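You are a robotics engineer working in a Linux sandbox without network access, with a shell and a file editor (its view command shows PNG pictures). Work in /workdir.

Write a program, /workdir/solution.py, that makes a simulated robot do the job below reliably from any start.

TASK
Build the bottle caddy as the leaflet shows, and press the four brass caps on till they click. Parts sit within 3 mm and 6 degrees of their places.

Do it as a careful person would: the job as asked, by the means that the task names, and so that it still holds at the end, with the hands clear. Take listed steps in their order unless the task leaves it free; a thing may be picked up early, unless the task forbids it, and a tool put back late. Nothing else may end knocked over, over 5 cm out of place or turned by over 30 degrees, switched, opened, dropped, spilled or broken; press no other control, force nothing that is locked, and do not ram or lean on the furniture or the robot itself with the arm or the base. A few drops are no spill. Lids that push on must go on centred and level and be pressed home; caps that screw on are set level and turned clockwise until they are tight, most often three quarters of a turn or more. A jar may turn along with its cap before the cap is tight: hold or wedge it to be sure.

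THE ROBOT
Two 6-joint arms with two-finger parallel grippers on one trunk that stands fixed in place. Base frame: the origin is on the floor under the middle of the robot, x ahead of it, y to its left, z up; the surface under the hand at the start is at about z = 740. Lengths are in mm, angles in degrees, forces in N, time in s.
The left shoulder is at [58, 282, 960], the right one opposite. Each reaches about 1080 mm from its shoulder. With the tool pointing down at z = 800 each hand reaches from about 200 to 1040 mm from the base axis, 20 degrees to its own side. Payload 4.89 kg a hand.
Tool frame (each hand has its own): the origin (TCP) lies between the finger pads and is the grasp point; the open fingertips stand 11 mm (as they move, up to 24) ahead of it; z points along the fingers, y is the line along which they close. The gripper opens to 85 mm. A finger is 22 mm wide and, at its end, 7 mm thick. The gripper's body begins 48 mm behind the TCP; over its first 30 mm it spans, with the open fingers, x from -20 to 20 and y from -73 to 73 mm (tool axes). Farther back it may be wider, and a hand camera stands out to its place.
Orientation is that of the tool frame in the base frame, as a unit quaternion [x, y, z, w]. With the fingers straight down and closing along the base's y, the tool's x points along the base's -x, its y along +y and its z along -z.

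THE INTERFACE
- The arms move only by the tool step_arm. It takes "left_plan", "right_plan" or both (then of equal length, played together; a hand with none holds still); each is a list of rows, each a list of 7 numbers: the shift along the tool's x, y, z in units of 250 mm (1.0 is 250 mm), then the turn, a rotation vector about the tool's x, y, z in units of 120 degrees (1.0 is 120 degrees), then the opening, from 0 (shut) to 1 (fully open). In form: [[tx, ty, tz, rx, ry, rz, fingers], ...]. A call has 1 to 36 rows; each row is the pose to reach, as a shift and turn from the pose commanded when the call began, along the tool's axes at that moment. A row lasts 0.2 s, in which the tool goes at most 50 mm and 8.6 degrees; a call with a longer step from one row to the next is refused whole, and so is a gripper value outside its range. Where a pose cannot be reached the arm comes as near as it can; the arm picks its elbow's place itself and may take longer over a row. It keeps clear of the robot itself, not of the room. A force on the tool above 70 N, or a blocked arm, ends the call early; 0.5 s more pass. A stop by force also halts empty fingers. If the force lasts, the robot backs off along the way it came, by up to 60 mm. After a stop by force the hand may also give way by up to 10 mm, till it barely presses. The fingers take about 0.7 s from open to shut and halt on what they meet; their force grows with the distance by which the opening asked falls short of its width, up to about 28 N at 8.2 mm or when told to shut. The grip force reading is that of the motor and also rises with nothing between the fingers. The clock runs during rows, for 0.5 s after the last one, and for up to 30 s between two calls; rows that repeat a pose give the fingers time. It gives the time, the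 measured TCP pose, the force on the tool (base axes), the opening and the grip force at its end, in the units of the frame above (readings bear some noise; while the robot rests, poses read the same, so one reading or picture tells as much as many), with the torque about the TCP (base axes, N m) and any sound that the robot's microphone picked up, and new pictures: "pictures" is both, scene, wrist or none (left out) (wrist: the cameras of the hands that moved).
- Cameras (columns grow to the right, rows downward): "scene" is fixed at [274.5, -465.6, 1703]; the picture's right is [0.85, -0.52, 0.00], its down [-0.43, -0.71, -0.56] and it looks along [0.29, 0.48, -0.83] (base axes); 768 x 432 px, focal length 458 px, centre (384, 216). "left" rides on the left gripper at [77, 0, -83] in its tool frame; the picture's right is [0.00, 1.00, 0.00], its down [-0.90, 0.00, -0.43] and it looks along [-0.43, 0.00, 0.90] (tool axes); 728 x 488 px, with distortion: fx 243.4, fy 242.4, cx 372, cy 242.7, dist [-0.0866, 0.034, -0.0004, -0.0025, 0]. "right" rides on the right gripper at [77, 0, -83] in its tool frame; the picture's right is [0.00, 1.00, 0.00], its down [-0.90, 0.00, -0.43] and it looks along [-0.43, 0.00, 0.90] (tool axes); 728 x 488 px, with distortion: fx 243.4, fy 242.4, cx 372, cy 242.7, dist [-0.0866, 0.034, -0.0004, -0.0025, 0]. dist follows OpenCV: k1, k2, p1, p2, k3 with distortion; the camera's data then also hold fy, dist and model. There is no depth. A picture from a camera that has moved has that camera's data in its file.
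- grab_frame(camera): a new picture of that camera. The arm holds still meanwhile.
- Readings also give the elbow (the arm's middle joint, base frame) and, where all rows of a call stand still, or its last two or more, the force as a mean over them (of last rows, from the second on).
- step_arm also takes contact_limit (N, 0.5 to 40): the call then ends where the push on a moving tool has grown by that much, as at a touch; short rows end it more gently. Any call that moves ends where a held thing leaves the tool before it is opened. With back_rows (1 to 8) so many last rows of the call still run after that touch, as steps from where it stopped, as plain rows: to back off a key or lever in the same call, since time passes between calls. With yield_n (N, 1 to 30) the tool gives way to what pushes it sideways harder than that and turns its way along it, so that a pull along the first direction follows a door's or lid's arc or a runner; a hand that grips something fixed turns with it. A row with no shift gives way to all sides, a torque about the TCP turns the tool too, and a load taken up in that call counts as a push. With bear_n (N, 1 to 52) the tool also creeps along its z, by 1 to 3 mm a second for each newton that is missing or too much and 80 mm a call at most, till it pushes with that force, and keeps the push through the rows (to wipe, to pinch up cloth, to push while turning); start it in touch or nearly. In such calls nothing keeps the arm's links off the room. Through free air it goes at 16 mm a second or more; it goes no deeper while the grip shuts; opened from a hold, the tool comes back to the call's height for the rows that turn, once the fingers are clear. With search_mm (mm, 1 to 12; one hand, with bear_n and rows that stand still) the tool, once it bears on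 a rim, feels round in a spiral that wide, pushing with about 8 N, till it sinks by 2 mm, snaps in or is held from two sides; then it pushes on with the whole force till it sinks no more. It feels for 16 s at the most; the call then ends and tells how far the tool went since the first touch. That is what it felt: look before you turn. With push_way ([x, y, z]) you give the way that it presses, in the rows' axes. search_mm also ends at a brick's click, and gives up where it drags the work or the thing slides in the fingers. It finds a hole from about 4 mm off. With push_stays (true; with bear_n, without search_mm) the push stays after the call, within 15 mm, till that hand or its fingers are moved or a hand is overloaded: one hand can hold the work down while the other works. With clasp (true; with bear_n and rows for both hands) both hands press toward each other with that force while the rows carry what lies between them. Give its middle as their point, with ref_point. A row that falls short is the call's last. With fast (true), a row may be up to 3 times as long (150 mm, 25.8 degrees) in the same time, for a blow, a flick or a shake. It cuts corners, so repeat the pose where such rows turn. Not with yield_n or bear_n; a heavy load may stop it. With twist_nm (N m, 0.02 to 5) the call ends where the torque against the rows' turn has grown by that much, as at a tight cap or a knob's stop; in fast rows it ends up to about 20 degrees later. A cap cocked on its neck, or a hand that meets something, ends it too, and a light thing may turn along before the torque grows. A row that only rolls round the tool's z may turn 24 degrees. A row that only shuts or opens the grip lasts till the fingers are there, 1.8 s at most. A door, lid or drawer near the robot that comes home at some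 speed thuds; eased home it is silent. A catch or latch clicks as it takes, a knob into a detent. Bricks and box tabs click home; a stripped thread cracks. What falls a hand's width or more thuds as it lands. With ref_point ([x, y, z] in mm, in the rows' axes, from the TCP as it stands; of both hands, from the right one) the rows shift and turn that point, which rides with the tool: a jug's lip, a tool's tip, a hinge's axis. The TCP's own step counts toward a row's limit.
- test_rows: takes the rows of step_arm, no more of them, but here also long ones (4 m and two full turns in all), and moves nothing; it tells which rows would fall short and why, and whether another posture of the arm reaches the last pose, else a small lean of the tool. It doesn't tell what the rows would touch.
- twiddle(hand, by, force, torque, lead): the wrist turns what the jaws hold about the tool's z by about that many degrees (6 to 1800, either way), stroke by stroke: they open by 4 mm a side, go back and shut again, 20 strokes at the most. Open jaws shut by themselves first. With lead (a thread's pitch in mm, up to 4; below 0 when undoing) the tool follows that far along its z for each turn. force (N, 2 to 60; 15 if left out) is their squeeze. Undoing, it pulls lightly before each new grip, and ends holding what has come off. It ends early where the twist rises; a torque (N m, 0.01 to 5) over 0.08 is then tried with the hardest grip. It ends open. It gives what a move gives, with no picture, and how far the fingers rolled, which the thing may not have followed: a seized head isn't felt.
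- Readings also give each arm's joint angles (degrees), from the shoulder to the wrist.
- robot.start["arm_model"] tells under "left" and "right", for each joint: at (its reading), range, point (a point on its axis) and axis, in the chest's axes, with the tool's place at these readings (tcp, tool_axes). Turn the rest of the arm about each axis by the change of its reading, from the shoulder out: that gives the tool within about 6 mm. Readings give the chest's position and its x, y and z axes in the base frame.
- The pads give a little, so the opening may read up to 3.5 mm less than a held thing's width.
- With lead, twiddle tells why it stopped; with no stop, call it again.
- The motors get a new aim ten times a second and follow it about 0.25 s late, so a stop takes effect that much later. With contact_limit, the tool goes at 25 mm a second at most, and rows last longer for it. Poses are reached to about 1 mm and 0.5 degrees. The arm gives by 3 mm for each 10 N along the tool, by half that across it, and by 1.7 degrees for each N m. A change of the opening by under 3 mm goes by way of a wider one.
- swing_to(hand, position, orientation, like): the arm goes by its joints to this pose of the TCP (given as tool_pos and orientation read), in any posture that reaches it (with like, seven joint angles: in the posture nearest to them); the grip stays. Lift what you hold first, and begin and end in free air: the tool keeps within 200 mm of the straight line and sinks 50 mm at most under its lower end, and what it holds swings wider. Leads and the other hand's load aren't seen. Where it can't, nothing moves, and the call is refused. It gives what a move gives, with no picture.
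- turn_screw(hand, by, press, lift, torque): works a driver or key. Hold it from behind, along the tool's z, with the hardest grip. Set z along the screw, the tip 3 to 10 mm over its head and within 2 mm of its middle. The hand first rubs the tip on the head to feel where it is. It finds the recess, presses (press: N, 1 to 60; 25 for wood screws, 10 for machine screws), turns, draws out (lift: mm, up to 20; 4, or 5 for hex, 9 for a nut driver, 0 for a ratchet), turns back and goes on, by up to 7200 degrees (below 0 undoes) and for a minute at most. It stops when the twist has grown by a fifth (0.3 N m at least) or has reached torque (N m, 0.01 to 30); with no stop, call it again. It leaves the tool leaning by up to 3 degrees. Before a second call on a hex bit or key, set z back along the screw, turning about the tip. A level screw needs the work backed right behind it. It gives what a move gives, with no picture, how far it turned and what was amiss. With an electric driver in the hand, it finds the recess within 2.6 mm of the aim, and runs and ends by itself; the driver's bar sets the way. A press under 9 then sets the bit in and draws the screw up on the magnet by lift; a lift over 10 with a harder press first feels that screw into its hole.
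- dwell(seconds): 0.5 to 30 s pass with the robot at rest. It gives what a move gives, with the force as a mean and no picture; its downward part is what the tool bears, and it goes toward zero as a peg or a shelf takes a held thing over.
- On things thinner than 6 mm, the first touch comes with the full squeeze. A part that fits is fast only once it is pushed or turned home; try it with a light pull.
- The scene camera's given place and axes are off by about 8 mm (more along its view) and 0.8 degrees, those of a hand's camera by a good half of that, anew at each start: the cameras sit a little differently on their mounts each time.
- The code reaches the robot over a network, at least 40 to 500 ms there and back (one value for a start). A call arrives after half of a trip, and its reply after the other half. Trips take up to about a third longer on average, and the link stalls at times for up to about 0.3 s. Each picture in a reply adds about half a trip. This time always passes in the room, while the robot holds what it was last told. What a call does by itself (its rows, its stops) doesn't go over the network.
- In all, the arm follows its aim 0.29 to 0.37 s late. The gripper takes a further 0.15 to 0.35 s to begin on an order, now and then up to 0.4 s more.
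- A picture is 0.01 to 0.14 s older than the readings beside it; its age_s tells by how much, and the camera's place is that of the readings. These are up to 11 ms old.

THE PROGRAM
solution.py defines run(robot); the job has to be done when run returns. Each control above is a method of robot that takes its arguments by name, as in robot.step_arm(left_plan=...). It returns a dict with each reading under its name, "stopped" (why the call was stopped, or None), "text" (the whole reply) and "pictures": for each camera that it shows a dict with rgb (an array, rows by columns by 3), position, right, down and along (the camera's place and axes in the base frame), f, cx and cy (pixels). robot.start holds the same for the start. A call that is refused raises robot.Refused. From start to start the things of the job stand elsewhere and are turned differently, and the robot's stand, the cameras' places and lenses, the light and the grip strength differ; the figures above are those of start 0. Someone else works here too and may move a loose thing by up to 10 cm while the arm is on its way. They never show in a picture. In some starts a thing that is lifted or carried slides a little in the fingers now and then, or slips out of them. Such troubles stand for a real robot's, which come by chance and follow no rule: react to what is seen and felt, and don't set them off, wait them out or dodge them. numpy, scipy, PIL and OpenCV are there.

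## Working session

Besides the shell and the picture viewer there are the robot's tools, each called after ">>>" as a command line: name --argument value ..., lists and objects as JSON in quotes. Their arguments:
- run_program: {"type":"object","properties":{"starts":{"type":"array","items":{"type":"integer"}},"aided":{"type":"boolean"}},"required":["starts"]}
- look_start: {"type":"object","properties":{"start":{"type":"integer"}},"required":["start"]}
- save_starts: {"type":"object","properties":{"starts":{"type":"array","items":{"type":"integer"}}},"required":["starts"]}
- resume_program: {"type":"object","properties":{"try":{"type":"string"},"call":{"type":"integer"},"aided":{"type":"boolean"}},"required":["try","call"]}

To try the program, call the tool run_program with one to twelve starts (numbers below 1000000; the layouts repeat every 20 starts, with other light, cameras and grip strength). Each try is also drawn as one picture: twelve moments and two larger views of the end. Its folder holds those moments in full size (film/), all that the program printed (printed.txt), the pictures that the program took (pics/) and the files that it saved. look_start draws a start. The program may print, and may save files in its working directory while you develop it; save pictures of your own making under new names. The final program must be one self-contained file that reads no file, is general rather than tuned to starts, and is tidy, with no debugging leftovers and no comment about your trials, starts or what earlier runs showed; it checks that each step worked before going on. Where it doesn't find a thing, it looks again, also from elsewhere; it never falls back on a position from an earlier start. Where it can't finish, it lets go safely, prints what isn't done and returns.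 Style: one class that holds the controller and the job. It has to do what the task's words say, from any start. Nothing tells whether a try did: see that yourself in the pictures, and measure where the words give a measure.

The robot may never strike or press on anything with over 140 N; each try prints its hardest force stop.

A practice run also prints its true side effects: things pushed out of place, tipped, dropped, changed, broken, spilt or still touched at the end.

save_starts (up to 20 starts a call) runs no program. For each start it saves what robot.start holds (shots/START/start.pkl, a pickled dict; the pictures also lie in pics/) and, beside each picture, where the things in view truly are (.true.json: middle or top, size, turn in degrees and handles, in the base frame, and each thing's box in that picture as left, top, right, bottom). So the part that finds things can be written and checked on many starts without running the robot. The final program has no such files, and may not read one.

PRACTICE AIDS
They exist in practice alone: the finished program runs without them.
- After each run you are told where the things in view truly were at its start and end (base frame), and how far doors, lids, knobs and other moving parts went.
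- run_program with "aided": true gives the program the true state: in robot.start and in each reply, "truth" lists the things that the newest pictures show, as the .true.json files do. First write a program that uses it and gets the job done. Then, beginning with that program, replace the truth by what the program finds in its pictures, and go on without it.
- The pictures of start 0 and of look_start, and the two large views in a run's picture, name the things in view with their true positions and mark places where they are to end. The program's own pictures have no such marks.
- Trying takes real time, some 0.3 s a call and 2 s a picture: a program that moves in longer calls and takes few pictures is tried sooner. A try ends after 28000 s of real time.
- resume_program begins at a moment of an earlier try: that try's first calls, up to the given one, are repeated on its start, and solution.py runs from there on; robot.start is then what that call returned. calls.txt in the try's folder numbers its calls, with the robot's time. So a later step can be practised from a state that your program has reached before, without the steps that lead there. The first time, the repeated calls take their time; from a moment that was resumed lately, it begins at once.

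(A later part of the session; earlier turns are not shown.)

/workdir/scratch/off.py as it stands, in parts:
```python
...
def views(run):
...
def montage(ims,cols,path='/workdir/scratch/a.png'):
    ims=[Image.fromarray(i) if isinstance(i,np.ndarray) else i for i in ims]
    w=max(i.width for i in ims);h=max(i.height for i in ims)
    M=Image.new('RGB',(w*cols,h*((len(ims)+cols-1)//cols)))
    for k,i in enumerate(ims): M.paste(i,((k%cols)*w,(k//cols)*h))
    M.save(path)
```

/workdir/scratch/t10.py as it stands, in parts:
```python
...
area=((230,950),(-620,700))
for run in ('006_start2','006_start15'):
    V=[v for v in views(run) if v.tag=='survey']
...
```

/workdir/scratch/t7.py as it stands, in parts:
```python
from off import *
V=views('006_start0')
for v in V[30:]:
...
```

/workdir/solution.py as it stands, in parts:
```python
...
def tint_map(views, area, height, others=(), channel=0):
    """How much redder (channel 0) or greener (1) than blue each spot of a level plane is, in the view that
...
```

```bash
cd /workdir && cat src/d_job.py; cat src/dev_log.py src/dev_aided.py
```

```text
    # ------------------------------------------------------------ seeing

    def survey(self):
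        views = []
        for hand in HANDS:
            self.take_turn(hand)
            for x, y in SURVEY[hand]:
                self.travel(hand, hand_pose((x, y, 1020), pitch=-20))
                views.append(self.look(hand))
        return views

    def calibration_views(self, hand):
        side = 1 if hand == "left" else -1
        centre = self.base.pose[:3, 3]
        x, y, _ = centre - self.shoulder[hand]
        ahead = np.degrees(np.arctan2(y, x))
        views = []
        for yaw, pitch, across, distance in ((0, -15, 150, 220), (0, 25, 0, 190), (0, -15, -150, 220), (0, -38, 0, 180),
                                             (-90, -38, 0, 180), (-90, 0, 0, 110), (90, 0, 0, 110), (90, -38, 0, 180),
                                             (160, -10, 0, 150)):
            tool = hand_pose(centre, ahead + side * yaw, pitch) @ pose((-45, side * across, -distance))
            for lift in range(0, 150, 30):
                tried = self.within_reach(hand, raised(tool, lift), 10)
                if self.room(hand, tried, self.obstacles()) >= 35 and self.travel(hand, tried):
                    views.append(self.look(hand))
                    break
        return views

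    def calibrate_cameras(self):
        for hand in reversed(HANDS):
            self.take_turn(hand)
            found = calibrate(self.calibration_views(hand), self.base.pose, self.obstacles(self.base))
            self.mount[hand], self.base.pose = found.mount, found.pose

    def measure(self, thing, views, spread, point=(0, 0, 0)):
        """Refines a thing's pose from some views, if they bear it out. spread holds about a point of it."""
        found = fit(views, thing.form, thing.pose, spread, self.obstacles(thing), thing.pose @ pose(point))
        found.seen = found.support > 0.5
        if found.seen:
            thing.pose = found.pose
        return found

    def measure_base(self, views):
        before = self.base.pose
        found = self.measure(self.base, views, (3, 3, 0, 0, 0, 1.5))
        for thing in self.things:
            if thing.seat is not None:
                thing.pose = self.base.pose @ inverse(before) @ thing.pose
        return found.seen

    def measure_grip(self, hand, view):
        """Where the part sits between the pads; they leave it three ways to slide."""
        part = self.load[hand]
        bare = SimpleNamespace(**{**vars(view), "hands": view.fingers})
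        found = fit([bare], part.form, view.tool @ part.grip, (2.5, 0.2, 2.5, 0.2, 2.5, 0.2), (), view.tool)
        found.grip = inverse(view.tool) @ found.pose
        return found

    # ------------------------------------------------------------ planning

    def opening_for(self, part):
        return HANDLING[part.kind].thickness + (14 if part.kind not in ("post", "cap") else 16)

    def cost_at(self, hand, tool, opening, bodies, lift):
        """How awkward it is to hold the hand at a pose and above it; infinite if it cannot be done."""
        spare = min(self.spare_reach(hand, raised(tool, height)) for height in (0, lift))
        if spare < 2:
            return np.inf
        points = gripper_shape(round(opening)).skin
        room = min(gap(placed(raised(tool, height), points), bodies, 25) for height in (0, 30, 70))
        if room < 2:
            return np.inf
        return (self.wrist_turn(hand, tool) / 90) ** 2 + 20 / spare + 25 / room

    def plan(self, part, goal, lift, grasps=None):
        """The handiest way to bring a part from where it is to a pose, or None."""
        how, bodies, opening = HANDLING[part.kind], self.obstacles(part), self.opening_for(part)
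        costs, best = {}, None

        def cost(hand, tool, lift):
            key = (hand, lift, *(tool[:3].round(1) + 0.0).flat)
            if key not in costs:
                costs[key] = self.cost_at(hand, tool, opening, bodies, lift)
            return costs[key]

        for hand, grasp, turn in product(HANDS, grasps or how.grasps, how.symmetry):
            total = cost(hand, levelled(part.pose) @ grasp, 50)
            if total < np.inf:
                total += cost(hand, goal @ pose(yaw=turn) @ grasp, lift)
            if total < (best.cost if best else np.inf):
                best = SimpleNamespace(part=part, hand=hand, grasp=grasp, turn=turn, cost=total)
        return best

    # ------------------------------------------------------------ handling

    def grasp_pose(self, part, grasp):
        """The hand's pose for a grasp; a part that leans is taken as if it stood straight under it."""
        return pose(placed(part.pose, grasp[:3, 3]), yaw_of(part.pose)) @ pose(-grasp[:3, 3]) @ grasp

    def pick(self, hand, part, grasp):
        top = (0, 0, part.form.skin[:, 2].max())
        spread = (3, 3, 0.5, 0, 0, 0) if part.kind == "cap" else (3, 3, 0.5, 0, 0, 2) if "rail" in part.kind else (3, 3, 0.5, 1, 0.3, 2)
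        self.take_turn(hand)
        views = []
        for height in (110, 55):
            above = self.within_reach(hand, raised(self.grasp_pose(part, grasp), height))
            self.travel(hand, above, self.opening_for(part))
            views.append(self.look(hand))
            self.measure(part, views, spread, top)
        target = self.grasp_pose(part, grasp)
        self.settle(hand, raised(target, 30))
        if self.move(hand, raised(self.aim[hand], -30), contact_limit=5):
            return False
        self.grip(hand, 0)
        if abs(self.width[hand] - HANDLING[part.kind].thickness) > 3:
            return False
        slid = offset(self.tool[hand], self.grasp_pose(part, grasp)) * (1, 0, 1, 0, 1, 0)
        part.grip, self.load[hand] = nudge(slid) @ inverse(grasp), part
        part.first_sight = self.measure_grip(hand, self.look(hand)).grip
        part.first_grip = part.grip
        self.move(hand, raised(self.aim[hand], 35), step=12)
        return True

    def anchors(self, kind, seat):
        """The built parts that a part is to slide into or onto, each with the point of it that counts."""
        if kind == "handle":
            return [(thing, (0, 0, 77)) for thing in self.things if thing.kind == "divider"]
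        if kind in ("divider", "post"):
            return []
        posts = sorted((thing for thing in self.things if thing.kind == "post"),
                       key=lambda post: length(post.seat[:2, 3] - seat[:2, 3]))
        height = POST_HEIGHT if "side" in kind else DOWEL_TOP
        return [(post, (0, 0, height)) for post in posts[:1 if kind == "cap" else 2]]

    def goal_for(self, kind, seat):
        """A seat's pose in the room, moved to suit the way that its anchors really stand."""
        goal, anchors = self.base.pose @ seat, self.anchors(kind, seat)
        if not anchors:
            return goal
        meant = np.array([placed(self.base.pose @ thing.seat, point) for thing, point in anchors])
        real = np.array([placed(thing.pose, point) for thing, point in anchors])
        turn = wrapped(np.degrees(np.angle(complex(*(real[-1] - real[0])[:2])) - np.angle(complex(*(meant[-1] - meant[0])[:2]))))
        return shifted(goal, (real - meant).mean(0) * (1, 1, 0)) @ pose(yaw=turn)

    def update_grip(self, hand, view):
        """Compares the load with how it looked when it was gripped, and follows it if it has slid."""
        part = self.load[hand]
        found = self.measure_grip(hand, view)
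        grip = found.grip @ inverse(part.first_sight) @ part.first_grip
        change = offset(np.eye(4), grip @ inverse(part.grip))
        if found.support > 0.5 and max(abs(change[0]) / 1.5, abs(change[2]) / 2.5, abs(change[4]) / 1.5) > 1:
            part.grip = grip
            part.pose = self.tool[hand] @ grip
            return True
        return False

    def aim_at(self, hand, seat):
        """Carries the load to its seat, and measures the caddy and the grip from there."""
        part = self.load[hand]
        entry = HANDLING[part.kind].entry
        views = []
        for across, height in ((70, 70), (0, 14)):
            tool = raised(self.goal_for(part.kind, seat), entry + height) @ inverse(part.grip)
            aside = [self.within_reach(hand, tool @ pose((0, side * across, 0))) for side in (-1, 1)]
            aside.sort(key=lambda view: length(view[:2, 3] - self.base.pose[:2, 3]) * (-1 if self.anchors(part.kind, seat) else 1))
            any(self.travel(hand, view) for view in aside)
            views.append(self.look(hand))
            self.update_grip(hand, views[-1])
            self.measure_base(views)
            for thing, point in self.anchors(part.kind, seat):
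                self.measure(thing, views, (1, 1, 0.05, 0.7, 0.7, 1), point)
        return self.goal_for(part.kind, seat)

    def height_over(self, hand, goal):
        return self.load[hand].pose[2, 3] - goal[2, 3]

    def lower(self, hand, goal, height, speed):
        """Lowers the load toward a height over its seat, as far as it goes without a push."""
        drop = self.height_over(hand, goal) - height
        return drop > 0 and self.move(hand, raised(self.aim[hand], -drop), step=speed / 5, contact_limit=4)

    def wiggle(self, hand, radius):
        """Presses lightly and goes round in a small spiral. Returns the push that is left."""
        centre = raised(self.aim[hand], min(0, self.tool[hand][2, 3] - 2 - self.aim[hand][2, 3]))
        angles = np.linspace(0, 4 * np.pi, 12)
        spiral = [shifted(centre, radius * np.sqrt(a / angles[-1]) * np.array([np.cos(a), np.sin(a), 0])) for a in angles]
        self.play(hand, spiral + [centre] * 3)
        return self.force[hand][2]

    def slide_in(self, hand, goal, entry):
        """Lowers the load until it rests on its seat, or on a rim that wiggling does not clear."""
        self.play(hand, [self.aim[hand]] * 3)
        free = self.force[hand][2]
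        for _ in range(6):
            if not self.lower(hand, goal, entry - 5, 6) and not self.lower(hand, goal, 3, 12):
                self.lower(hand, goal, -4, 6)
            if all(self.wiggle(hand, radius) - free > 1.5 for radius in ((0.5,) if self.height_over(hand, goal) < 2 else (1.2, 2.2))):
                break
        return self.height_over(hand, goal) < 3

    def insert(self, hand, goal, entry):
        """Brings the load down onto its seat; where it meets a rim, it is lifted and tried a little aside."""
        part = self.load[hand]
        height = entry
        for along, across in ((0, 0), (0, 0), (0, 1), (0, -1), (1.2, 0), (-1.2, 0)):
            self.settle(hand, raised(goal @ pose((along, across, 0)), height + 3) @ inverse(part.grip))
            if self.slide_in(hand, goal, height):
                return True
            height = self.height_over(hand, goal)
            self.move(hand, raised(self.aim[hand], 6))
            self.update_grip(hand, self.look(hand))
        return False

    def release(self, hand):
        part = self.load[hand]
        part.grip = self.load[hand] = None
        self.grip(hand, self.opening_for(part))
        self.move(hand, raised(self.aim[hand], 50), step=20)

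    def press_cap(self, hand, goal):
        self.goal = goal
        self.settle(hand, raised(goal, 13) @ inverse(self.load[hand].grip))
        self.slide_in(hand, goal, 10)
        for force in (10, 15, 20, 25, 30, 40, 50):
            self.play(hand, [self.aim[hand]] * 6, bear_n=force)
            self.aim[hand] = self.tool[hand]
        return True

    def install(self, kind, seat):
        loose = [thing for thing in self.things if thing.kind == kind and thing.seat is None]
        plans = [plan for plan in (self.plan(part, self.base.pose @ seat, HANDLING[kind].entry + 15) for part in loose) if plan]
        if not plans and kind == "long side":
            plan = self.plan(loose[0], self.vacated, 50, END_GRASPS)
            self.pick(plan.hand, plan.part, plan.grasp)
            goal = self.vacated @ pose(yaw=plan.turn)
            self.travel(plan.hand, raised(goal, 35) @ inverse(plan.part.grip))
            self.update_grip(plan.hand, self.look(plan.hand))
            self.insert(plan.hand, goal, 21)
            self.release(plan.hand)
            plans = [plan for plan in (self.plan(part, self.base.pose @ seat, HANDLING[kind].entry + 15) for part in loose) if plan]
        if not plans:
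            return False
        plan = min(plans, key=lambda plan: plan.cost)
        hand, part, seat = plan.hand, plan.part, seat @ pose(yaw=plan.turn)
        self.vacated = levelled(part.pose)
        if not self.pick(hand, part, plan.grasp):
            return False
        goal = self.aim_at(hand, seat)
        done = self.press_cap(hand, goal) if kind == "cap" else self.insert(hand, goal, HANDLING[kind].entry)
        if not done:
            return False
        self.release(hand)
        part.seat = seat
        aside = [self.within_reach(hand, self.aim[hand] @ pose((0, side * 90, -30))) for side in (-1, 1)]
        aside.sort(key=lambda view: -self.spare_reach(hand, view))
        any(self.travel(hand, view) for view in aside)
        view = self.look(hand)
        self.measure_base([view])
        self.measure(part, [view], (1.5, 1.5, 1.5, 1, 1, 0.7), (0, 0, part.form.skin[:, 2].max()))
        return True

    def build(self):
        self.find_all(self.survey())
        self.calibrate_cameras()
        for kind, seats in SEATS.items():
            for seat in sorted(seats, key=lambda seat: -length((self.base.pose @ seat)[:3, 3] - self.shoulder["right"])):
                if not self.install(kind, seat):
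                    print("failed", kind)
                    return


import pickle as _pickle, time as _time, traceback as _tb
def _K(t): return {'corner post':'post','slotted divider':'divider','handle board':'handle','caddy base':'base'}.get(t['name'],t['name'])
def _P(t): return pose((*t['centre'][:2],t['foot_top_z'][0]+(13 if 'post' in t['name'] else 20 if 'base' in t['name'] else 0)),t['yaw'])
def _f(a,n=1): return '['+' '.join('%.*f'%(n,x) for x in np.ravel(a))+']'
class Dev(CaddyBuilder):
    def __init__(self, robot):
        self.metas=[]; self.tag=''; self.verbose=True; self.truth=None; self.goal=None; self.states={}; self.calls=0
        np.set_printoptions(precision=2,suppress=True,linewidth=200)
        super().__init__(robot)
    def look(self,hand):
        r=self.robot.grab_frame(camera=hand); self.truth=r.get('truth'); self.calls+=1
        return self.view_of(hand,r['pictures'][hand])
    def view_of(self,hand,picture):
        v=super().view_of(hand,picture)
        m={k:x for k,x in vars(v).items() if k!='rgb'}; m['tag']=self.tag; m['time']=self.reply['time']; m['width']=self.width[hand]; m['truth']=self.truth
        m['things']=[(t.kind,t.pose,t.grip,t.seat) for t in self.things]
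        v.index=len(self.metas); self.metas.append(m)
        print('  view',v.index,hand)
        L=self.load[hand]
        if L and self.truth:
            c=placed(L.pose,(L.form.skin.min(0)+L.form.skin.max(0))/2)
            T=sorted((t for t in self.truth if _K(t)==L.kind),key=lambda t:length(c-t['centre']))
            if T: print('     truth of load in tool axes',_f(v.tool[:3,:3].T@(T[0]['centre']-c)),'tilt',T[0].get('tilt'),'own tilt %.1f'%tilt_of(L.pose))
        return v
    def play(self,hand,poses,opening=None,**o):
        r=super().play(hand,poses,opening,**o)
        extra={k:v for k,v in self.reply.items() if not k.startswith(('left','right','chest','stopped')) and k not in('text','pictures','truth','time','stopped','arm_model')}
        rel=''
        if self.goal is not None and self.load[hand]: rel='rel '+_f(offset(self.goal,self.load[hand].pose),2)
        print('   ',hand[0],self.reply['time'],len(poses),_f(self.tool[hand][:3,3]),'yaw %.1f'%yaw_of(self.tool[hand]@DOWN),'d',_f(self.tool[hand][:3,3]-poses[-1][:3,3]),'F',_f(self.force[hand]),'T',_f(self.torque[hand],2),'w',self.width[hand],rel,('CONTACT' if r and 'as much as was asked' in r else r) or '',extra or '',o or '')
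        if r=='the pose was not reached': print('      TEXT',self.reply['text'][:300].replace('\n',' | '))
        return r
    def route(self,hand,target):
        t=_time.time();r=super().route(hand,target)
        if r is None or _time.time()-t>2: print('  route',hand,_f(target[:3,3]),r and len(r),'%.1fs'%(_time.time()-t))
        return r
    def measure(self,thing,views,spread,point=(0,0,0)):
        b=thing.pose;f=super().measure(thing,views,spread,point)
        print('  measure',thing.kind,thing.number,'d',_f(offset(b@pose(point),f.pose@pose(point)),2),'err',_f(f.error,2),'n %d sup %.2f'%(f.count,f.support),
              'vs seat '+_f(offset(self.base.pose@thing.seat@pose(point),f.pose@pose(point)),2) if thing.seat is not None else '')
        return f
    def measure_grip(self,hand,view):
        f=super().measure_grip(hand,view)
        print('  grip d',_f(offset(np.eye(4),f.grip@inverse(self.load[hand].grip)),2),'err',_f(f.error,2),'n %d sup %.2f'%(f.count,f.support))
        return f
    def update_grip(self,hand,view):
        b=self.load[hand].grip; r=super().update_grip(hand,view)
        if r: print('  SLID',_f(offset(np.eye(4),self.load[hand].grip@inverse(b)),2))
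        return r
    def insert(self,hand,goal,*a,**k):
        self.goal=goal; print('  INSERT',self.load[hand].kind)
        r=super().insert(hand,goal,*a,**k); self.goal=None; print('  INSERTED',r)
        return r
    def install(self,kind,seat):
        self.tag=kind; print('== INSTALL',kind,_f(seat[:3,3],0),'t',self.reply['time'])
        self.states[self.reply['time']]=_pickle.dumps(dict(shoulder=self.shoulder,vacated=getattr(self,'vacated',None),mount=self.mount,aim=self.aim,opening=self.opening,twists=self.twists,things=[(t.kind,t.pose,t.seat) for t in self.things]))
        return super().install(kind,seat)
    def survey(self):
        self.tag='survey'; return super().survey()
    def calibrate_cameras(self):
        self.tag='cal'; super().calibrate_cameras()
        for h in HANDS: print('mount',h,_f(offset(MOUNT,self.mount[h]),2))
        print('base',_f(self.base.pose[:3,3],2),yaw_of(self.base.pose))
    def save(self):
        _pickle.dump(self.metas,open('metas.pkl','wb')); _pickle.dump(self.states,open('states.pkl','wb'))
        print('='*3200)
    def restore(self,blob):
        st=_pickle.loads(blob)
        for k in ('mount','aim','opening','twists','vacated'):
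            if k in st: setattr(self,k,st[k])
        for kind,p,seat in st['things']: self.add(kind,p).seat=seat
        self.base=[t for t in self.things if t.kind=='base'][0]
        self.survey=lambda:None; self.find_all=lambda v:None; self.calibrate_cameras=lambda:None
        inst=self.install
        self.install=lambda kind,seat: any(t.kind==kind and t.seat is not None and length(t.seat[:3,3]-seat[:3,3])<2 for t in self.things) or inst(kind,seat)

class Aided(Dev):
    def find_all(self,views):
        T=list(self.robot.start['truth'])
        for m in self.metas:
            for t in m['truth'] or []:
                if not any(u['name']==t['name'] and length(np.subtract(u['centre'],t['centre']))<15 for u in T): T.append(t)
        for t in T: self.add(_K(t),_P(t))
        self.base=[t for t in self.things if t.kind=='base'][0]
        x,y,_=[t for t in self.things if t.kind=='handle'][0].pose[:3,3]
        self.add('rack',pose((x,y-111,740))); self.add('stand',pose((x,y-617,740))); self.add('leaflet',pose((x+245,y-532,740)))
        G=[]
        for v in views:
            m,kn=from_above(v,((250,900),(-530,250)),750,self.obstacles())
            G.append(np.where(kn,(m[...,1]-m[...,2])/(m.sum(2)+30),np.nan))
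        g=np.nan_to_num(np.nanmedian(G,0)); g=cv2.blur(g,(5,5))
        for _ in range(4):
            i,j=np.unravel_index(g.argmax(),g.shape); print('cap',250+2*i,-530+2*j,g.max())
            self.add('cap',pose((250+2*i,-530+2*j,740))); g[max(0,i-12):i+13,max(0,j-12):j+13]=0
        print([(t.number,t.kind) for t in self.things])

def run(robot):
    if 'STATE' in globals():
        import base64,zlib
        robot.start=dict(robot.start); robot.start.update(robot.dwell(seconds=0.5)); robot.start.setdefault('arm_model',{h:{'point':[[60,s*420,0]]} for h,s in (('left',1),('right',-1))})
    c=Aided(robot)
    if 'STATE' in globals(): c.restore(zlib.decompress(base64.b64decode(STATE)))
    try: c.build()
    except Exception: print(_tb.format_exc())
    finally: c.save()
```

```bash
cd /workdir && cat scratch/off.py scratch/t11.py scratch/mock.py scratch/mockall.sh scratch/log.sh scratch/resume.py; nproc; free -g; ls runs/006_start2 runs/007_start2; cat shots/0/pics/000_scene.true.json | head -60
```

```text
import sys,glob,pickle,json,re,importlib
sys.path.insert(0,'/workdir')
import numpy as np,cv2
from PIL import Image,ImageDraw
from types import SimpleNamespace
np.set_printoptions(precision=2,suppress=True,linewidth=200)
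def views(run):
    run='/workdir/runs/'+run
    M=pickle.load(open(run+'/metas.pkl','rb'))
    files={h:sorted(glob.glob(f'{run}/pics/*_{h}.png'),key=lambda f:int(f.split('/')[-1].split('_')[0])) for h in('left','right')}
    out=[]
    class V(SimpleNamespace):
        def __getattr__(s,k):
            if k=='rgb': s.rgb=np.array(Image.open(s.file).convert('RGB')); return s.rgb
            raise AttributeError(k)
    k={'left':0,'right':0}
    cnt={h:sum(m['hand']==h for m in M) for h in k}
    for h in k: k[h]=len(files[h])-cnt[h]
    for i,m in enumerate(M):
        v=V(**m);v.index=i;v.file=files[m['hand']][k[m['hand']]];k[m['hand']]+=1;out.append(v)
    return out
def truth(start):
    T=json.load(open(f'/workdir/shots/{start%20}/pics/000_scene.true.json'))['things']; return T
def overlay(S,view,items,others=(),scale=1,crop=None):
    im=Image.fromarray(view.rgb)
    crop=crop or (0,0,728,488)
    im=im.crop(crop);im=im.resize((int(im.width*scale),int(im.height*scale)),Image.BICUBIC);d=ImageDraw.Draw(im)
    for k,(form,T) in enumerate(items):
        e=S.visible_edges(view,form,T,others)
        for u,v in (e.pixels-crop[:2]+0.5)*scale: d.rectangle([u-.5,v-.5,u+.4,v+.4],fill=[(0,255,0),(255,0,255),(0,255,255),(255,0,0)][k%4])
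    return im
def montage(ims,cols,path='/workdir/scratch/a.png'):
    ims=[Image.fromarray(i) if isinstance(i,np.ndarray) else i for i in ims]
    w=max(i.width for i in ims);h=max(i.height for i in ims)
    M=Image.new('RGB',(w*cols,h*((len(ims)+cols-1)//cols)))
    for k,i in enumerate(ims): M.paste(i,((k%cols)*w,(k//cols)*h))
    M.save(path)
from off import *
import solution as S,time
area=((230,950),(-620,700))
ims=[]
for run in sys.argv[1:]:
    V=[v for v in views(run) if v.tag=='survey']; st=int(run.split('start')[1]); T=truth(st)
    hb=[t for t in T if 'handle' in t['name']][0]['centre']
    t=time.time(); print(run,'sheet',S.white_sheet(V,((500,1100),(-620,620)),745),hb[0]+245,hb[1]-532)
    m=S.tint_map(V,area,750)
    for name,size,tr in (('base',(267,193),[(*t['centre'][:2],t['yaw']) for t in T if 'base' in t['name']]),('rack',(262,100),[(hb[0],hb[1]-111,90)]),('stand',(230,36),[(hb[0],hb[1]-617,0)]),
        ('long',(258,24),[(*t['centre'][:2],t['yaw']) for t in T if 'long rail' in t['name']]),('short',(184,24),[(*t['centre'][:2],t['yaw']) for t in T if 'short rail' in t['name']])):
        C=S.rectangles(m,area,size,5); o=''
        for x,y,a,s in C:
            d=min(((x-p,y-q,(a-r+90)%180-90) for p,q,r in tr),key=lambda d:np.hypot(*d[:2]))
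            o+=' %.3f%s'%(s,'(%d,%d,%d)'%d if np.hypot(*d[:2])<25 else '')
        print('  ',name,o)
    print('   caps',' '.join('%.3f(%d,%d)'%(s,x,y) for x,y,_,s in S.discs(S.tint_map(V,area,749,(),1),area,10,7)),'%.1fs'%(time.time()-t))
from off import *
import solution as S,time,io,contextlib
from scipy.spatial.transform import Rotation as R
class Robot:
    class Refused(Exception): pass
    def __init__(s,n):
        s.start=pickle.load(open(f'/workdir/shots/{n}/start.pkl','rb')); s.start['truth']=truth(n); s.r=dict(s.start); s.t=0
        s.T={}
        for h in S.HANDS:
            s.T[h]=S.pose(s.r[h+'_tool_pos']); s.T[h][:3,:3]=R.from_quat(s.r[h+'_orientation']).as_matrix()
    def step_arm(s,pictures=None,**k):
        for h in S.HANDS:
            if h+'_plan' in k:
                rows=np.array(k[h+'_plan']); prev=np.eye(4); assert 1<=len(rows)<=36
                for row in rows:
                    n=S.nudge(np.r_[row[:3]*250,row[3:6]*120]); d=S.offset(prev,n); prev=n
                    assert S.length(d[:3])<=50 and S.length(d[3:])<=8.6,d
                s.T[h]=s.T[h]@n; s.t+=0.2*len(rows)+0.8
                s.r[h+'_tool_pos']=s.T[h][:3,3].copy(); s.r[h+'_orientation']=R.from_matrix(s.T[h][:3,:3]).as_quat()
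                s.r[h+'_gripper_width']=max(rows[-1,6]*85,s.thick)
        s.r['time']=round(s.t,1); s.r['stopped']=None
        return dict(s.r)
    thick=0
    def grab_frame(s,camera):
        C=s.T[camera]@S.MOUNT; p=dict(s.start['pictures'][camera]); p.update(right=C[:3,0],down=C[:3,1],along=C[:3,2]); s.t+=0.3
        return {'pictures':{camera:p}}
S.fit=lambda views,form,guess,spread,*a,**k: SimpleNamespace(pose=guess,error=np.zeros(6),count=100,support=1.0)
S.calibrate=lambda views,base,o: (print('NCAL',len(views)),SimpleNamespace(mount=S.MOUNT,pose=base,support=1))[1]
class M(S.Aided):
    def find_all(s,views):
        super().find_all(views)
        rnd=np.random.default_rng(1)
        for t in s.things:
            if t.kind=='cap':
                for _ in range(999):
                    t.pose=S.pose((rnd.uniform(330,760),rnd.uniform(-480,60),740))
                    if S.gap(S.placed(t.pose,t.form.skin),s.obstacles(t),60)>30: break
    def pick(s,hand,part,grasp):
        s.robot.thick=S.HANDLING[part.kind].thickness; s.log.append(part.kind[0]+part.kind.split()[-1][0]+':'+hand[0]); return super().pick(hand,part,grasp)
    def insert(s,hand,goal,entries):
        s.move(hand,goal@S.inverse(s.load[hand].grip)); return True
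    def press_cap(s,*a): pass
for n in map(int,sys.argv[1:]):
    r=Robot(n);c=M(r);c.log=[];t=time.time();out=io.StringIO()
    with contextlib.redirect_stdout(out): c.build()
    L=[l for l in out.getvalue().split('\n') if 'failed' in l or ('route' in l and 'None' in l and out.getvalue().find(l)>out.getvalue().find('INSTALL'))]
    open(f'mock{n}.txt','w').write(out.getvalue())
    print(n,'%.0fs cpu'%(time.time()-t),'sim %.0f'%r.t,len(c.metas),' '.join(c.log),L,flush=True)
cd /workdir/scratch
(python3 mock.py 0 1 2 3 4 5 6 7 8 9 2>&1 | grep -v -i 'warn\|nanmedian' > m1.txt &  python3 mock.py 10 11 12 13 14 15 16 17 18 19 2>&1 | grep -v -i 'warn\|nanmedian' > m2.txt; wait); cat m1.txt m2.txt | cut -c1-${1:-330}
# usage: log.sh run from-pattern count
sed -e "s/stopped in row \([0-9]*\) ([a-z]* hand): the force on the tool changed.*/CONTACT \1/" -e 's/^ *//' -e 's/ err \[[^]]*\]//' -e 's/ yaw [-0-9.]*//' /workdir/runs/$1/printed.txt | grep -v '^====' 
import sys,pickle,base64,zlib
run,t=sys.argv[1],float(sys.argv[2])
st=pickle.load(open(f'/workdir/runs/{run}/states.pkl','rb')); k=max(x for x in st if x<=t+0.05)
open('/workdir/solution.py','a').write('\nSTATE=%r\n'%base64.b64encode(zlib.compress(st[k])))
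L=[l.split() for l in open(f'/workdir/runs/{run}/calls.txt') if l.split()[0].isdigit()]
print(k,[l for l in L if abs(float(l[1])-k)<1.2])
2
               total        used        free      shared  buff/cache   available
Mem:               3           0           3           0           0           3
Swap:              0           0           0
runs/006_start2:
calls.txt
film
film.png
metas.pkl
pics
printed.txt
solution.py
states.pkl

runs/007_start2:
calls.txt
film
film.png
metas.pkl
pics
printed.txt
solution.py
states.pkl
{"time_s": 0.0, "things": [{"name": "caddy base", "centre": [615.0, 101.0, 750.0], "size": [268.0, 194.0, 20.0], "yaw": 11.0, "tilt": 0, "foot_top_z": [740.0, 760.0], "box": [321, 157, 451, 266]}, {"name": "corner post", "centre": [520.0, -100.0, 811.0], "size": [24.0, 24.0, 129.0], "yaw": 90.0, "tilt": 0, "foot_top_z": [747.0, 876.0], "box": [390, 261, 405, 293]}, {"name": "corner post", "centre": [580.0, -100.0, 811.0], "size": [24.0, 24.0, 129.0], "yaw": 90.0, "tilt": 0, "foot_top_z": [747.0, 876.0], "box": [412, 248, 429, 280]}, {"name": "corner post", "centre": [640.0, -100.0, 811.0], "size": [24.0, 24.0, 129.0], "yaw": 90.0, "tilt": 0, "foot_top_z": [747.0, 876.0], "box": [434, 235, 452, 268]}, {"name": "corner post", "centre": [700.0, -100.0, 811.0], "size": [24.0, 24.0, 129.0], "yaw": 90.0, "tilt": 0, "foot_top_z": [747.0, 876.0], "box": [454, 222, 474, 254]}, {"name": "slotted divider", "centre": [610.0, 295.0, 789.0], "size": [152.0, 6.0, 77.0], "yaw": 0.0, "tilt": 0, "foot_top_z": [750.0, 827.0], "box": [319, 128, 372, 171]}, {"name": "short side", "centre": [610.0, 369.0, 794.0], "size": [146.0, 6.0, 89.0], "yaw": 0.0, "tilt": 0, "foot_top_z": [750.0, 839.0], "box": [307, 108, 358, 152]}, {"name": "long side", "centre": [610.0, 443.0, 794.0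], "size": [220.0, 6.0, 89.0], "yaw": 0.0, "tilt": 0, "foot_top_z": [750.0, 839.0], "box": [282, 88, 357, 141]}, {"name": "slotted divider", "centre": [610.0, 332.0, 789.0], "size": [152.0, 6.0, 77.0], "yaw": 0.0, "tilt": 0, "foot_top_z": [750.0, 827.0], "box": [313, 120, 365, 162]}, {"name": "short side", "centre": [610.0, 406.0, 794.0], "size": [146.0, 6.0, 89.0], "yaw": 0.0, "tilt": 0, "foot_top_z": [750.0, 839.0], "box": [301, 100, 351, 144]}, {"name": "long side", "centre": [610.0, 480.0, 794.0], "size": [220.0, 6.0, 89.0], "yaw": 0.0, "tilt": 0, "foot_top_z": [750.0, 839.0], "box": [277, 80, 350, 132]}, {"name": "handle board", "centre": [610.0, 517.0, 850.0], "size": [226.0, 9.0, 200.0], "yaw": 0.0, "tilt": 0, "foot_top_z": [750.0, 950.0], "box": [270, 52, 344, 125]}, {"name": "long rail", "centre": [625.0, -275.0, 748.0], "size": [258.0, 24.0, 16.0], "yaw": 0.0, "tilt": 0, "foot_top_z": [740.0, 756.0], "box": [428, 327, 485, 366]}, {"name": "short rail", "centre": [621.0, -164.0, 748.0], "size": [184.0, 24.0, 16.0], "yaw": -1.0, "tilt": 0, "foot_top_z": [740.0, 756.0], "box": [412, 289, 443, 313]}, {"name": "long rail", "centre": [651.0, -383.0, 748.0], "size": [258.0, 24.0, 16.0], "yaw": -151.0, "tilt": 0, "foot_top_z": [740.0, 756.0]}, {"name": "short rail", "centre": [719.0, -229.0, 748.0], "size": [184.0, 24.0, 16.0], "yaw": -3.0, "tilt": 0, "foot_top_z": [740.0, 756.0]}]}
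```

View /workdir/start0/pics/000_scene.png

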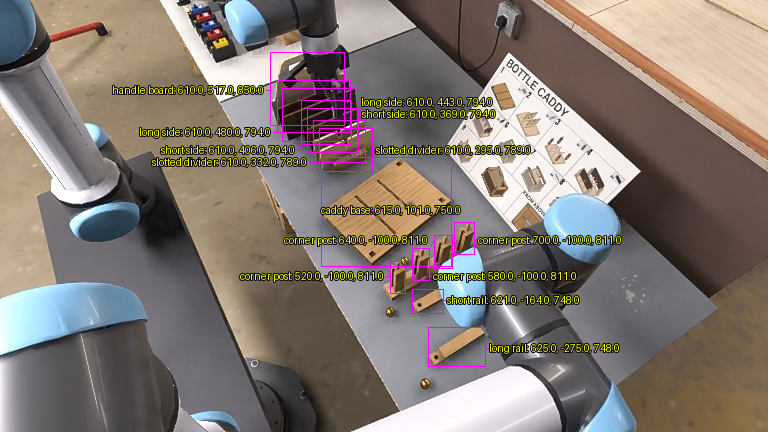

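View /workdir/runs/007_start2/film.png

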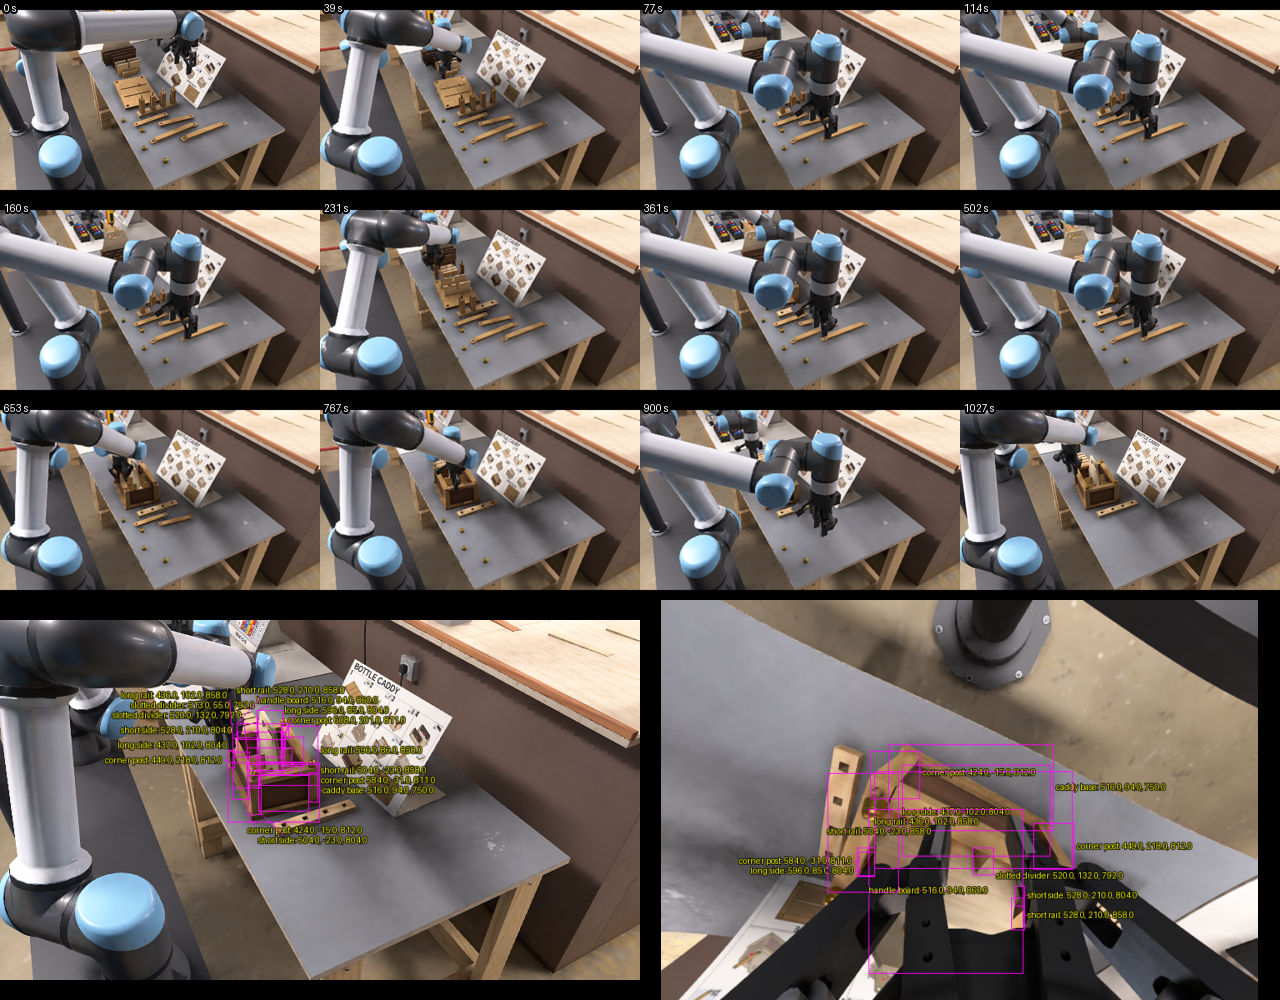

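```bash
cd /workdir/scratch && cat > t12.py <<'E'
from off import *
import solution as S
area=((230,950),(-620,700))
ims=[]
for run in ['006_start0','006_start2','006_start4','006_start15']:
    V=[v for v in views(run) if v.tag=='survey']
    m=S.tint_map(V,area,750)
    ims.append((np.clip(m/0.25,0,1)*255).astype(np.uint8)[::-1,::-1,None].repeat(3,2))
montage(ims,2)
V=[v for v in views('006_start15') if v.tag=='survey']
montage([cv2.resize(v.rgb,None,fx=0.55,fy=0.55,interpolation=cv2.INTER_AREA) for v in V]+[cv2.resize(np.array(Image.open('/workdir/shots/15/pics/000_scene.png').convert('RGB')),(400,225))],4,'/workdir/scratch/b.png')
E
python3 t12.py; sh log.sh 007_start2 | grep -n -A22 'INSTALL cap' | grep -v 'measure\|view' | cut -c1-170 | head -5; sh log.sh 007_start2 | grep -B4 -A2 "snap\|pop" | cut -c1-190
```

```text
83:== INSTALL cap [117 -80 106] t 798.4
84-r 804.6 22 [422.0 -519.6 1050.4] d [2.0 0.4 0.4] F [-0.4 -0.7 0.1] T [0.01 -0.02 0.02] w 37.9    
85-l 810.0 23 [358.0 -93.8 875.8] d [-2.0 0.2 -0.7] F [-0.6 -0.3 0.7] T [0.02 0.00 0.00] w 37.7    
86-l 811.8 2 [358.1 -93.5 875.8] d [-1.9 0.5 -0.7] F [-0.2 0.1 -0.1] T [-0.01 0.00 0.00] w 51.7    
89-l 813.4 3 [364.6 -99.8 820.4] d [-0.5 0.6 -1.2] F [-0.1 -0.3 -0.4] T [0.03 0.02 -0.04] w 35.7    
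l 830.7 2 [607.7 201.9 903.3] d [0.2 0.8 -2.5] F [0.0 0.3 -0.3] T [-0.04 -0.03 0.03] w 19.3 rel [0.63 -0.05 11.65 0.18 -0.14 0.16]   
l 832.1 3 [607.7 201.9 903.3] d [0.2 0.8 -2.5] F [0.1 0.1 -0.6] T [0.01 0.03 -0.02] w 19.3 rel [0.63 -0.05 11.65 0.18 -0.14 0.16]   
l 834.2 7 [607.6 200.8 896.0] d [0.1 -0.3 -3.1] F [1.1 0.3 0.0] T [0.01 -0.01 -0.04] w 19.3 rel [-0.31 -0.62 4.35 0.18 -0.14 0.16]   {'contact_limit': 4}
l 835.4 2 [607.5 201.0 894.9] d [0.0 -0.1 -2.9] F [0.0 0.6 -0.1] T [0.00 0.01 -0.01] w 19.3 rel [-0.21 -0.42 3.25 0.18 -0.14 0.16]   {'contact_limit': 4}
l 837.0 8 [608.5 200.8 892.7] d [1.0 -0.3 2.2] F [0.6 0.5 -1.1] T [0.01 -0.01 -0.02] w 19.3 rel [0.24 -1.27 1.05 0.34 -0.18 0.16] CONTACT {'heard': 'snap'} {'contact_limit': 4}
l 840.8 15 [608.2 200.6 892.7] d [-0.3 -0.2 2.0] F [-0.1 0.6 2.8] T [0.05 -0.06 0.01] w 19.3 rel [-0.10 -1.15 1.05 0.34 -0.18 0.16]   
l 842.7 6 [608.6 200.6 892.5] d [0.1 -0.2 1.8] F [-0.9 0.9 8.8] T [0.07 0.07 -0.01] w 19.3 rel [0.16 -1.51 0.85 0.24 -0.24 0.16]   {'bear_n': 10}
--
l 885.5 2 [446.5 219.6 904.6] d [-0.5 0.1 0.7] F [0.5 0.4 -0.1] T [0.01 0.00 0.02] w 19.6 rel [-0.19 0.59 13.68 0.29 -0.07 -0.11]   
l 886.8 3 [446.6 219.6 904.4] d [-0.4 0.1 0.5] F [0.0 -0.1 -0.4] T [0.02 -0.02 -0.02] w 19.6 rel [-0.13 0.51 13.48 0.29 -0.07 -0.11]   
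l 889.4 9 [447.4 219.5 895.1] d [0.4 -0.0 -0.3] F [-0.9 -0.4 -0.6] T [0.03 0.01 -0.01] w 19.6 rel [0.26 -0.19 4.18 0.29 -0.07 -0.11]   {'contact_limit': 4}
l 890.5 2 [447.3 219.6 893.9] d [0.3 0.1 -0.4] F [-1.3 -0.4 2.5] T [-0.03 0.01 -0.03] w 19.6 rel [0.31 -0.10 2.98 0.19 -0.13 -0.11]   {'contact_limit': 4}
l 892.0 7 [447.2 219.3 893.1] d [0.2 -0.2 5.8] F [-0.3 -1.0 1.0] T [-0.05 -0.01 0.01] w 19.6 rel [0.00 -0.19 2.18 0.19 -0.13 -0.11] CONTACT {'heard': 'snap'} {'contact_limit': 4}
l 895.8 15 [447.2 219.4 893.0] d [0.0 0.1 1.9] F [-0.6 -0.5 5.3] T [0.00 -0.03 -0.01] w 19.6 rel [0.11 -0.18 2.08 0.10 -0.19 -0.11]   
l 899.5 15 [446.4 219.3 892.9] d [-0.8 0.0 1.9] F [0.9 -0.9 4.9] T [-0.01 -0.05 0.01] w 19.6 rel [-0.48 0.38 1.98 0.03 -0.10 -0.11]   
--
l 940.1 2 [583.7 -32.4 906.6] d [1.5 -0.7 2.0] F [-0.6 0.6 -0.6] T [0.03 -0.03 0.04] w 19.7 rel [-0.00 -0.88 13.95 -0.10 0.33 -0.21]   
l 941.4 3 [583.7 -32.4 906.6] d [1.5 -0.7 2.0] F [0.1 0.1 -0.1] T [-0.01 0.02 -0.01] w 19.7 rel [-0.00 -0.88 13.95 -0.10 0.33 -0.21]   
l 944.0 9 [583.3 -31.8 896.9] d [1.1 -0.1 1.2] F [0.5 0.6 0.5] T [-0.02 0.01 0.01] w 19.7 rel [0.25 -0.21 4.25 -0.10 0.33 -0.21]   {'contact_limit': 4}
l 945.1 2 [582.7 -32.5 896.2] d [0.5 -0.8 1.8] F [1.4 2.4 -0.7] T [0.04 0.01 0.00] w 19.7 rel [-0.62 -0.10 3.55 -0.04 0.24 -0.21]   {'contact_limit': 4}
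l 946.9 8 [583.2 -32.0 893.9] d [1.0 -0.3 7.0] F [0.9 1.2 -0.7] T [0.05 -0.01 0.01] w 19.7 rel [0.07 -0.21 1.25 -0.04 0.24 -0.21] CONTACT {'heard': 'snap'} {'contact_limit': 4}
l 950.6 15 [583.3 -32.1 893.9] d [0.1 -0.1 2.0] F [0.2 1.4 3.3] T [0.08 0.00 0.00] w 19.7 rel [0.05 -0.35 1.25 -0.04 0.24 -0.21]   
l 952.6 6 [583.7 -32.4 893.7] d [0.5 -0.4 1.8] F [-0.4 2.4 8.7] T [0.04 0.07 0.02] w 19.7 rel [0.07 -0.90 1.05 -0.13 0.17 -0.21]   {'bear_n': 10}
l 954.5 6 [583.6 -32.8 890.7] d [-0.1 -0.4 -3.0] F [-0.2 2.5 11.9] T [0.09 0.01 0.03] w 19.7 rel [-0.31 -1.05 -1.95 -0.13 0.17 -0.21]  {'heard': 'pop'} {'bear_n': 15}
l 956.5 6 [584.1 -32.7 890.0] d [0.5 0.1 -0.7] F [-1.2 2.1 18.1] T [0.19 0.03 -0.03] w 19.7 rel [0.13 -1.49 -2.65 -0.32 0.05 -0.21]   {'bear_n': 20}
l 958.4 6 [584.2 -32.7 889.9] d [0.1 0.0 -0.1] F [-1.5 2.7 23.4] T [0.24 0.12 -0.03] w 19.7 rel [0.23 -1.54 -2.75 -0.26 -0.05 -0.21]   {'bear_n': 25}
l 960.4 6 [584.4 -32.8 889.8] d [0.2 -0.1 -0.1] F [-2.5 3.7 29.3] T [0.30 0.17 0.00] w 19.7 rel [0.28 -1.69 -2.85 -0.10 -0.08 -0.21]   {'bear_n': 30}
l 962.3 6 [584.6 -32.9 889.7] d [0.2 -0.1 -0.1] F [-3.8 4.6 38.0] T [0.41 0.23 0.02] w 19.7 rel [0.36 -1.88 -2.95 -0.04 -0.18 -0.09]   {'bear_n': 40}
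l 964.3 6 [584.6 -33.0 889.6] d [0.0 -0.1 -0.1] F [-5.5 5.6 47.8] T [0.52 0.34 0.01] w 19.7 rel [0.31 -1.98 -3.05 -0.14 -0.24 -0.09]   {'bear_n': 50}
l 966.9 2 [584.7 -33.2 890.3] d [0.1 -0.2 0.7] F [-0.1 0.2 0.1] T [0.03 0.03 0.00] w 36.8   {'heard': 'snap'} 
l 968.5 4 [583.4 -31.2 915.4] d [-1.2 1.8 -24.2] F [-0.6 -0.4 -0.7] T [-0.02 0.00 0.02] w 36.8  the pose was not reached  
TEXT time: 968.5 | left_tool_pos: [583.4, -31.2, 915.4] | left_orientation: [0.053, 0.999, -0.003, 0.003] | left_force: [-0.6, -0.4, -0.7] | left_wrist_torque: [-0.02, 0.0, 0.02] | left_grip
```

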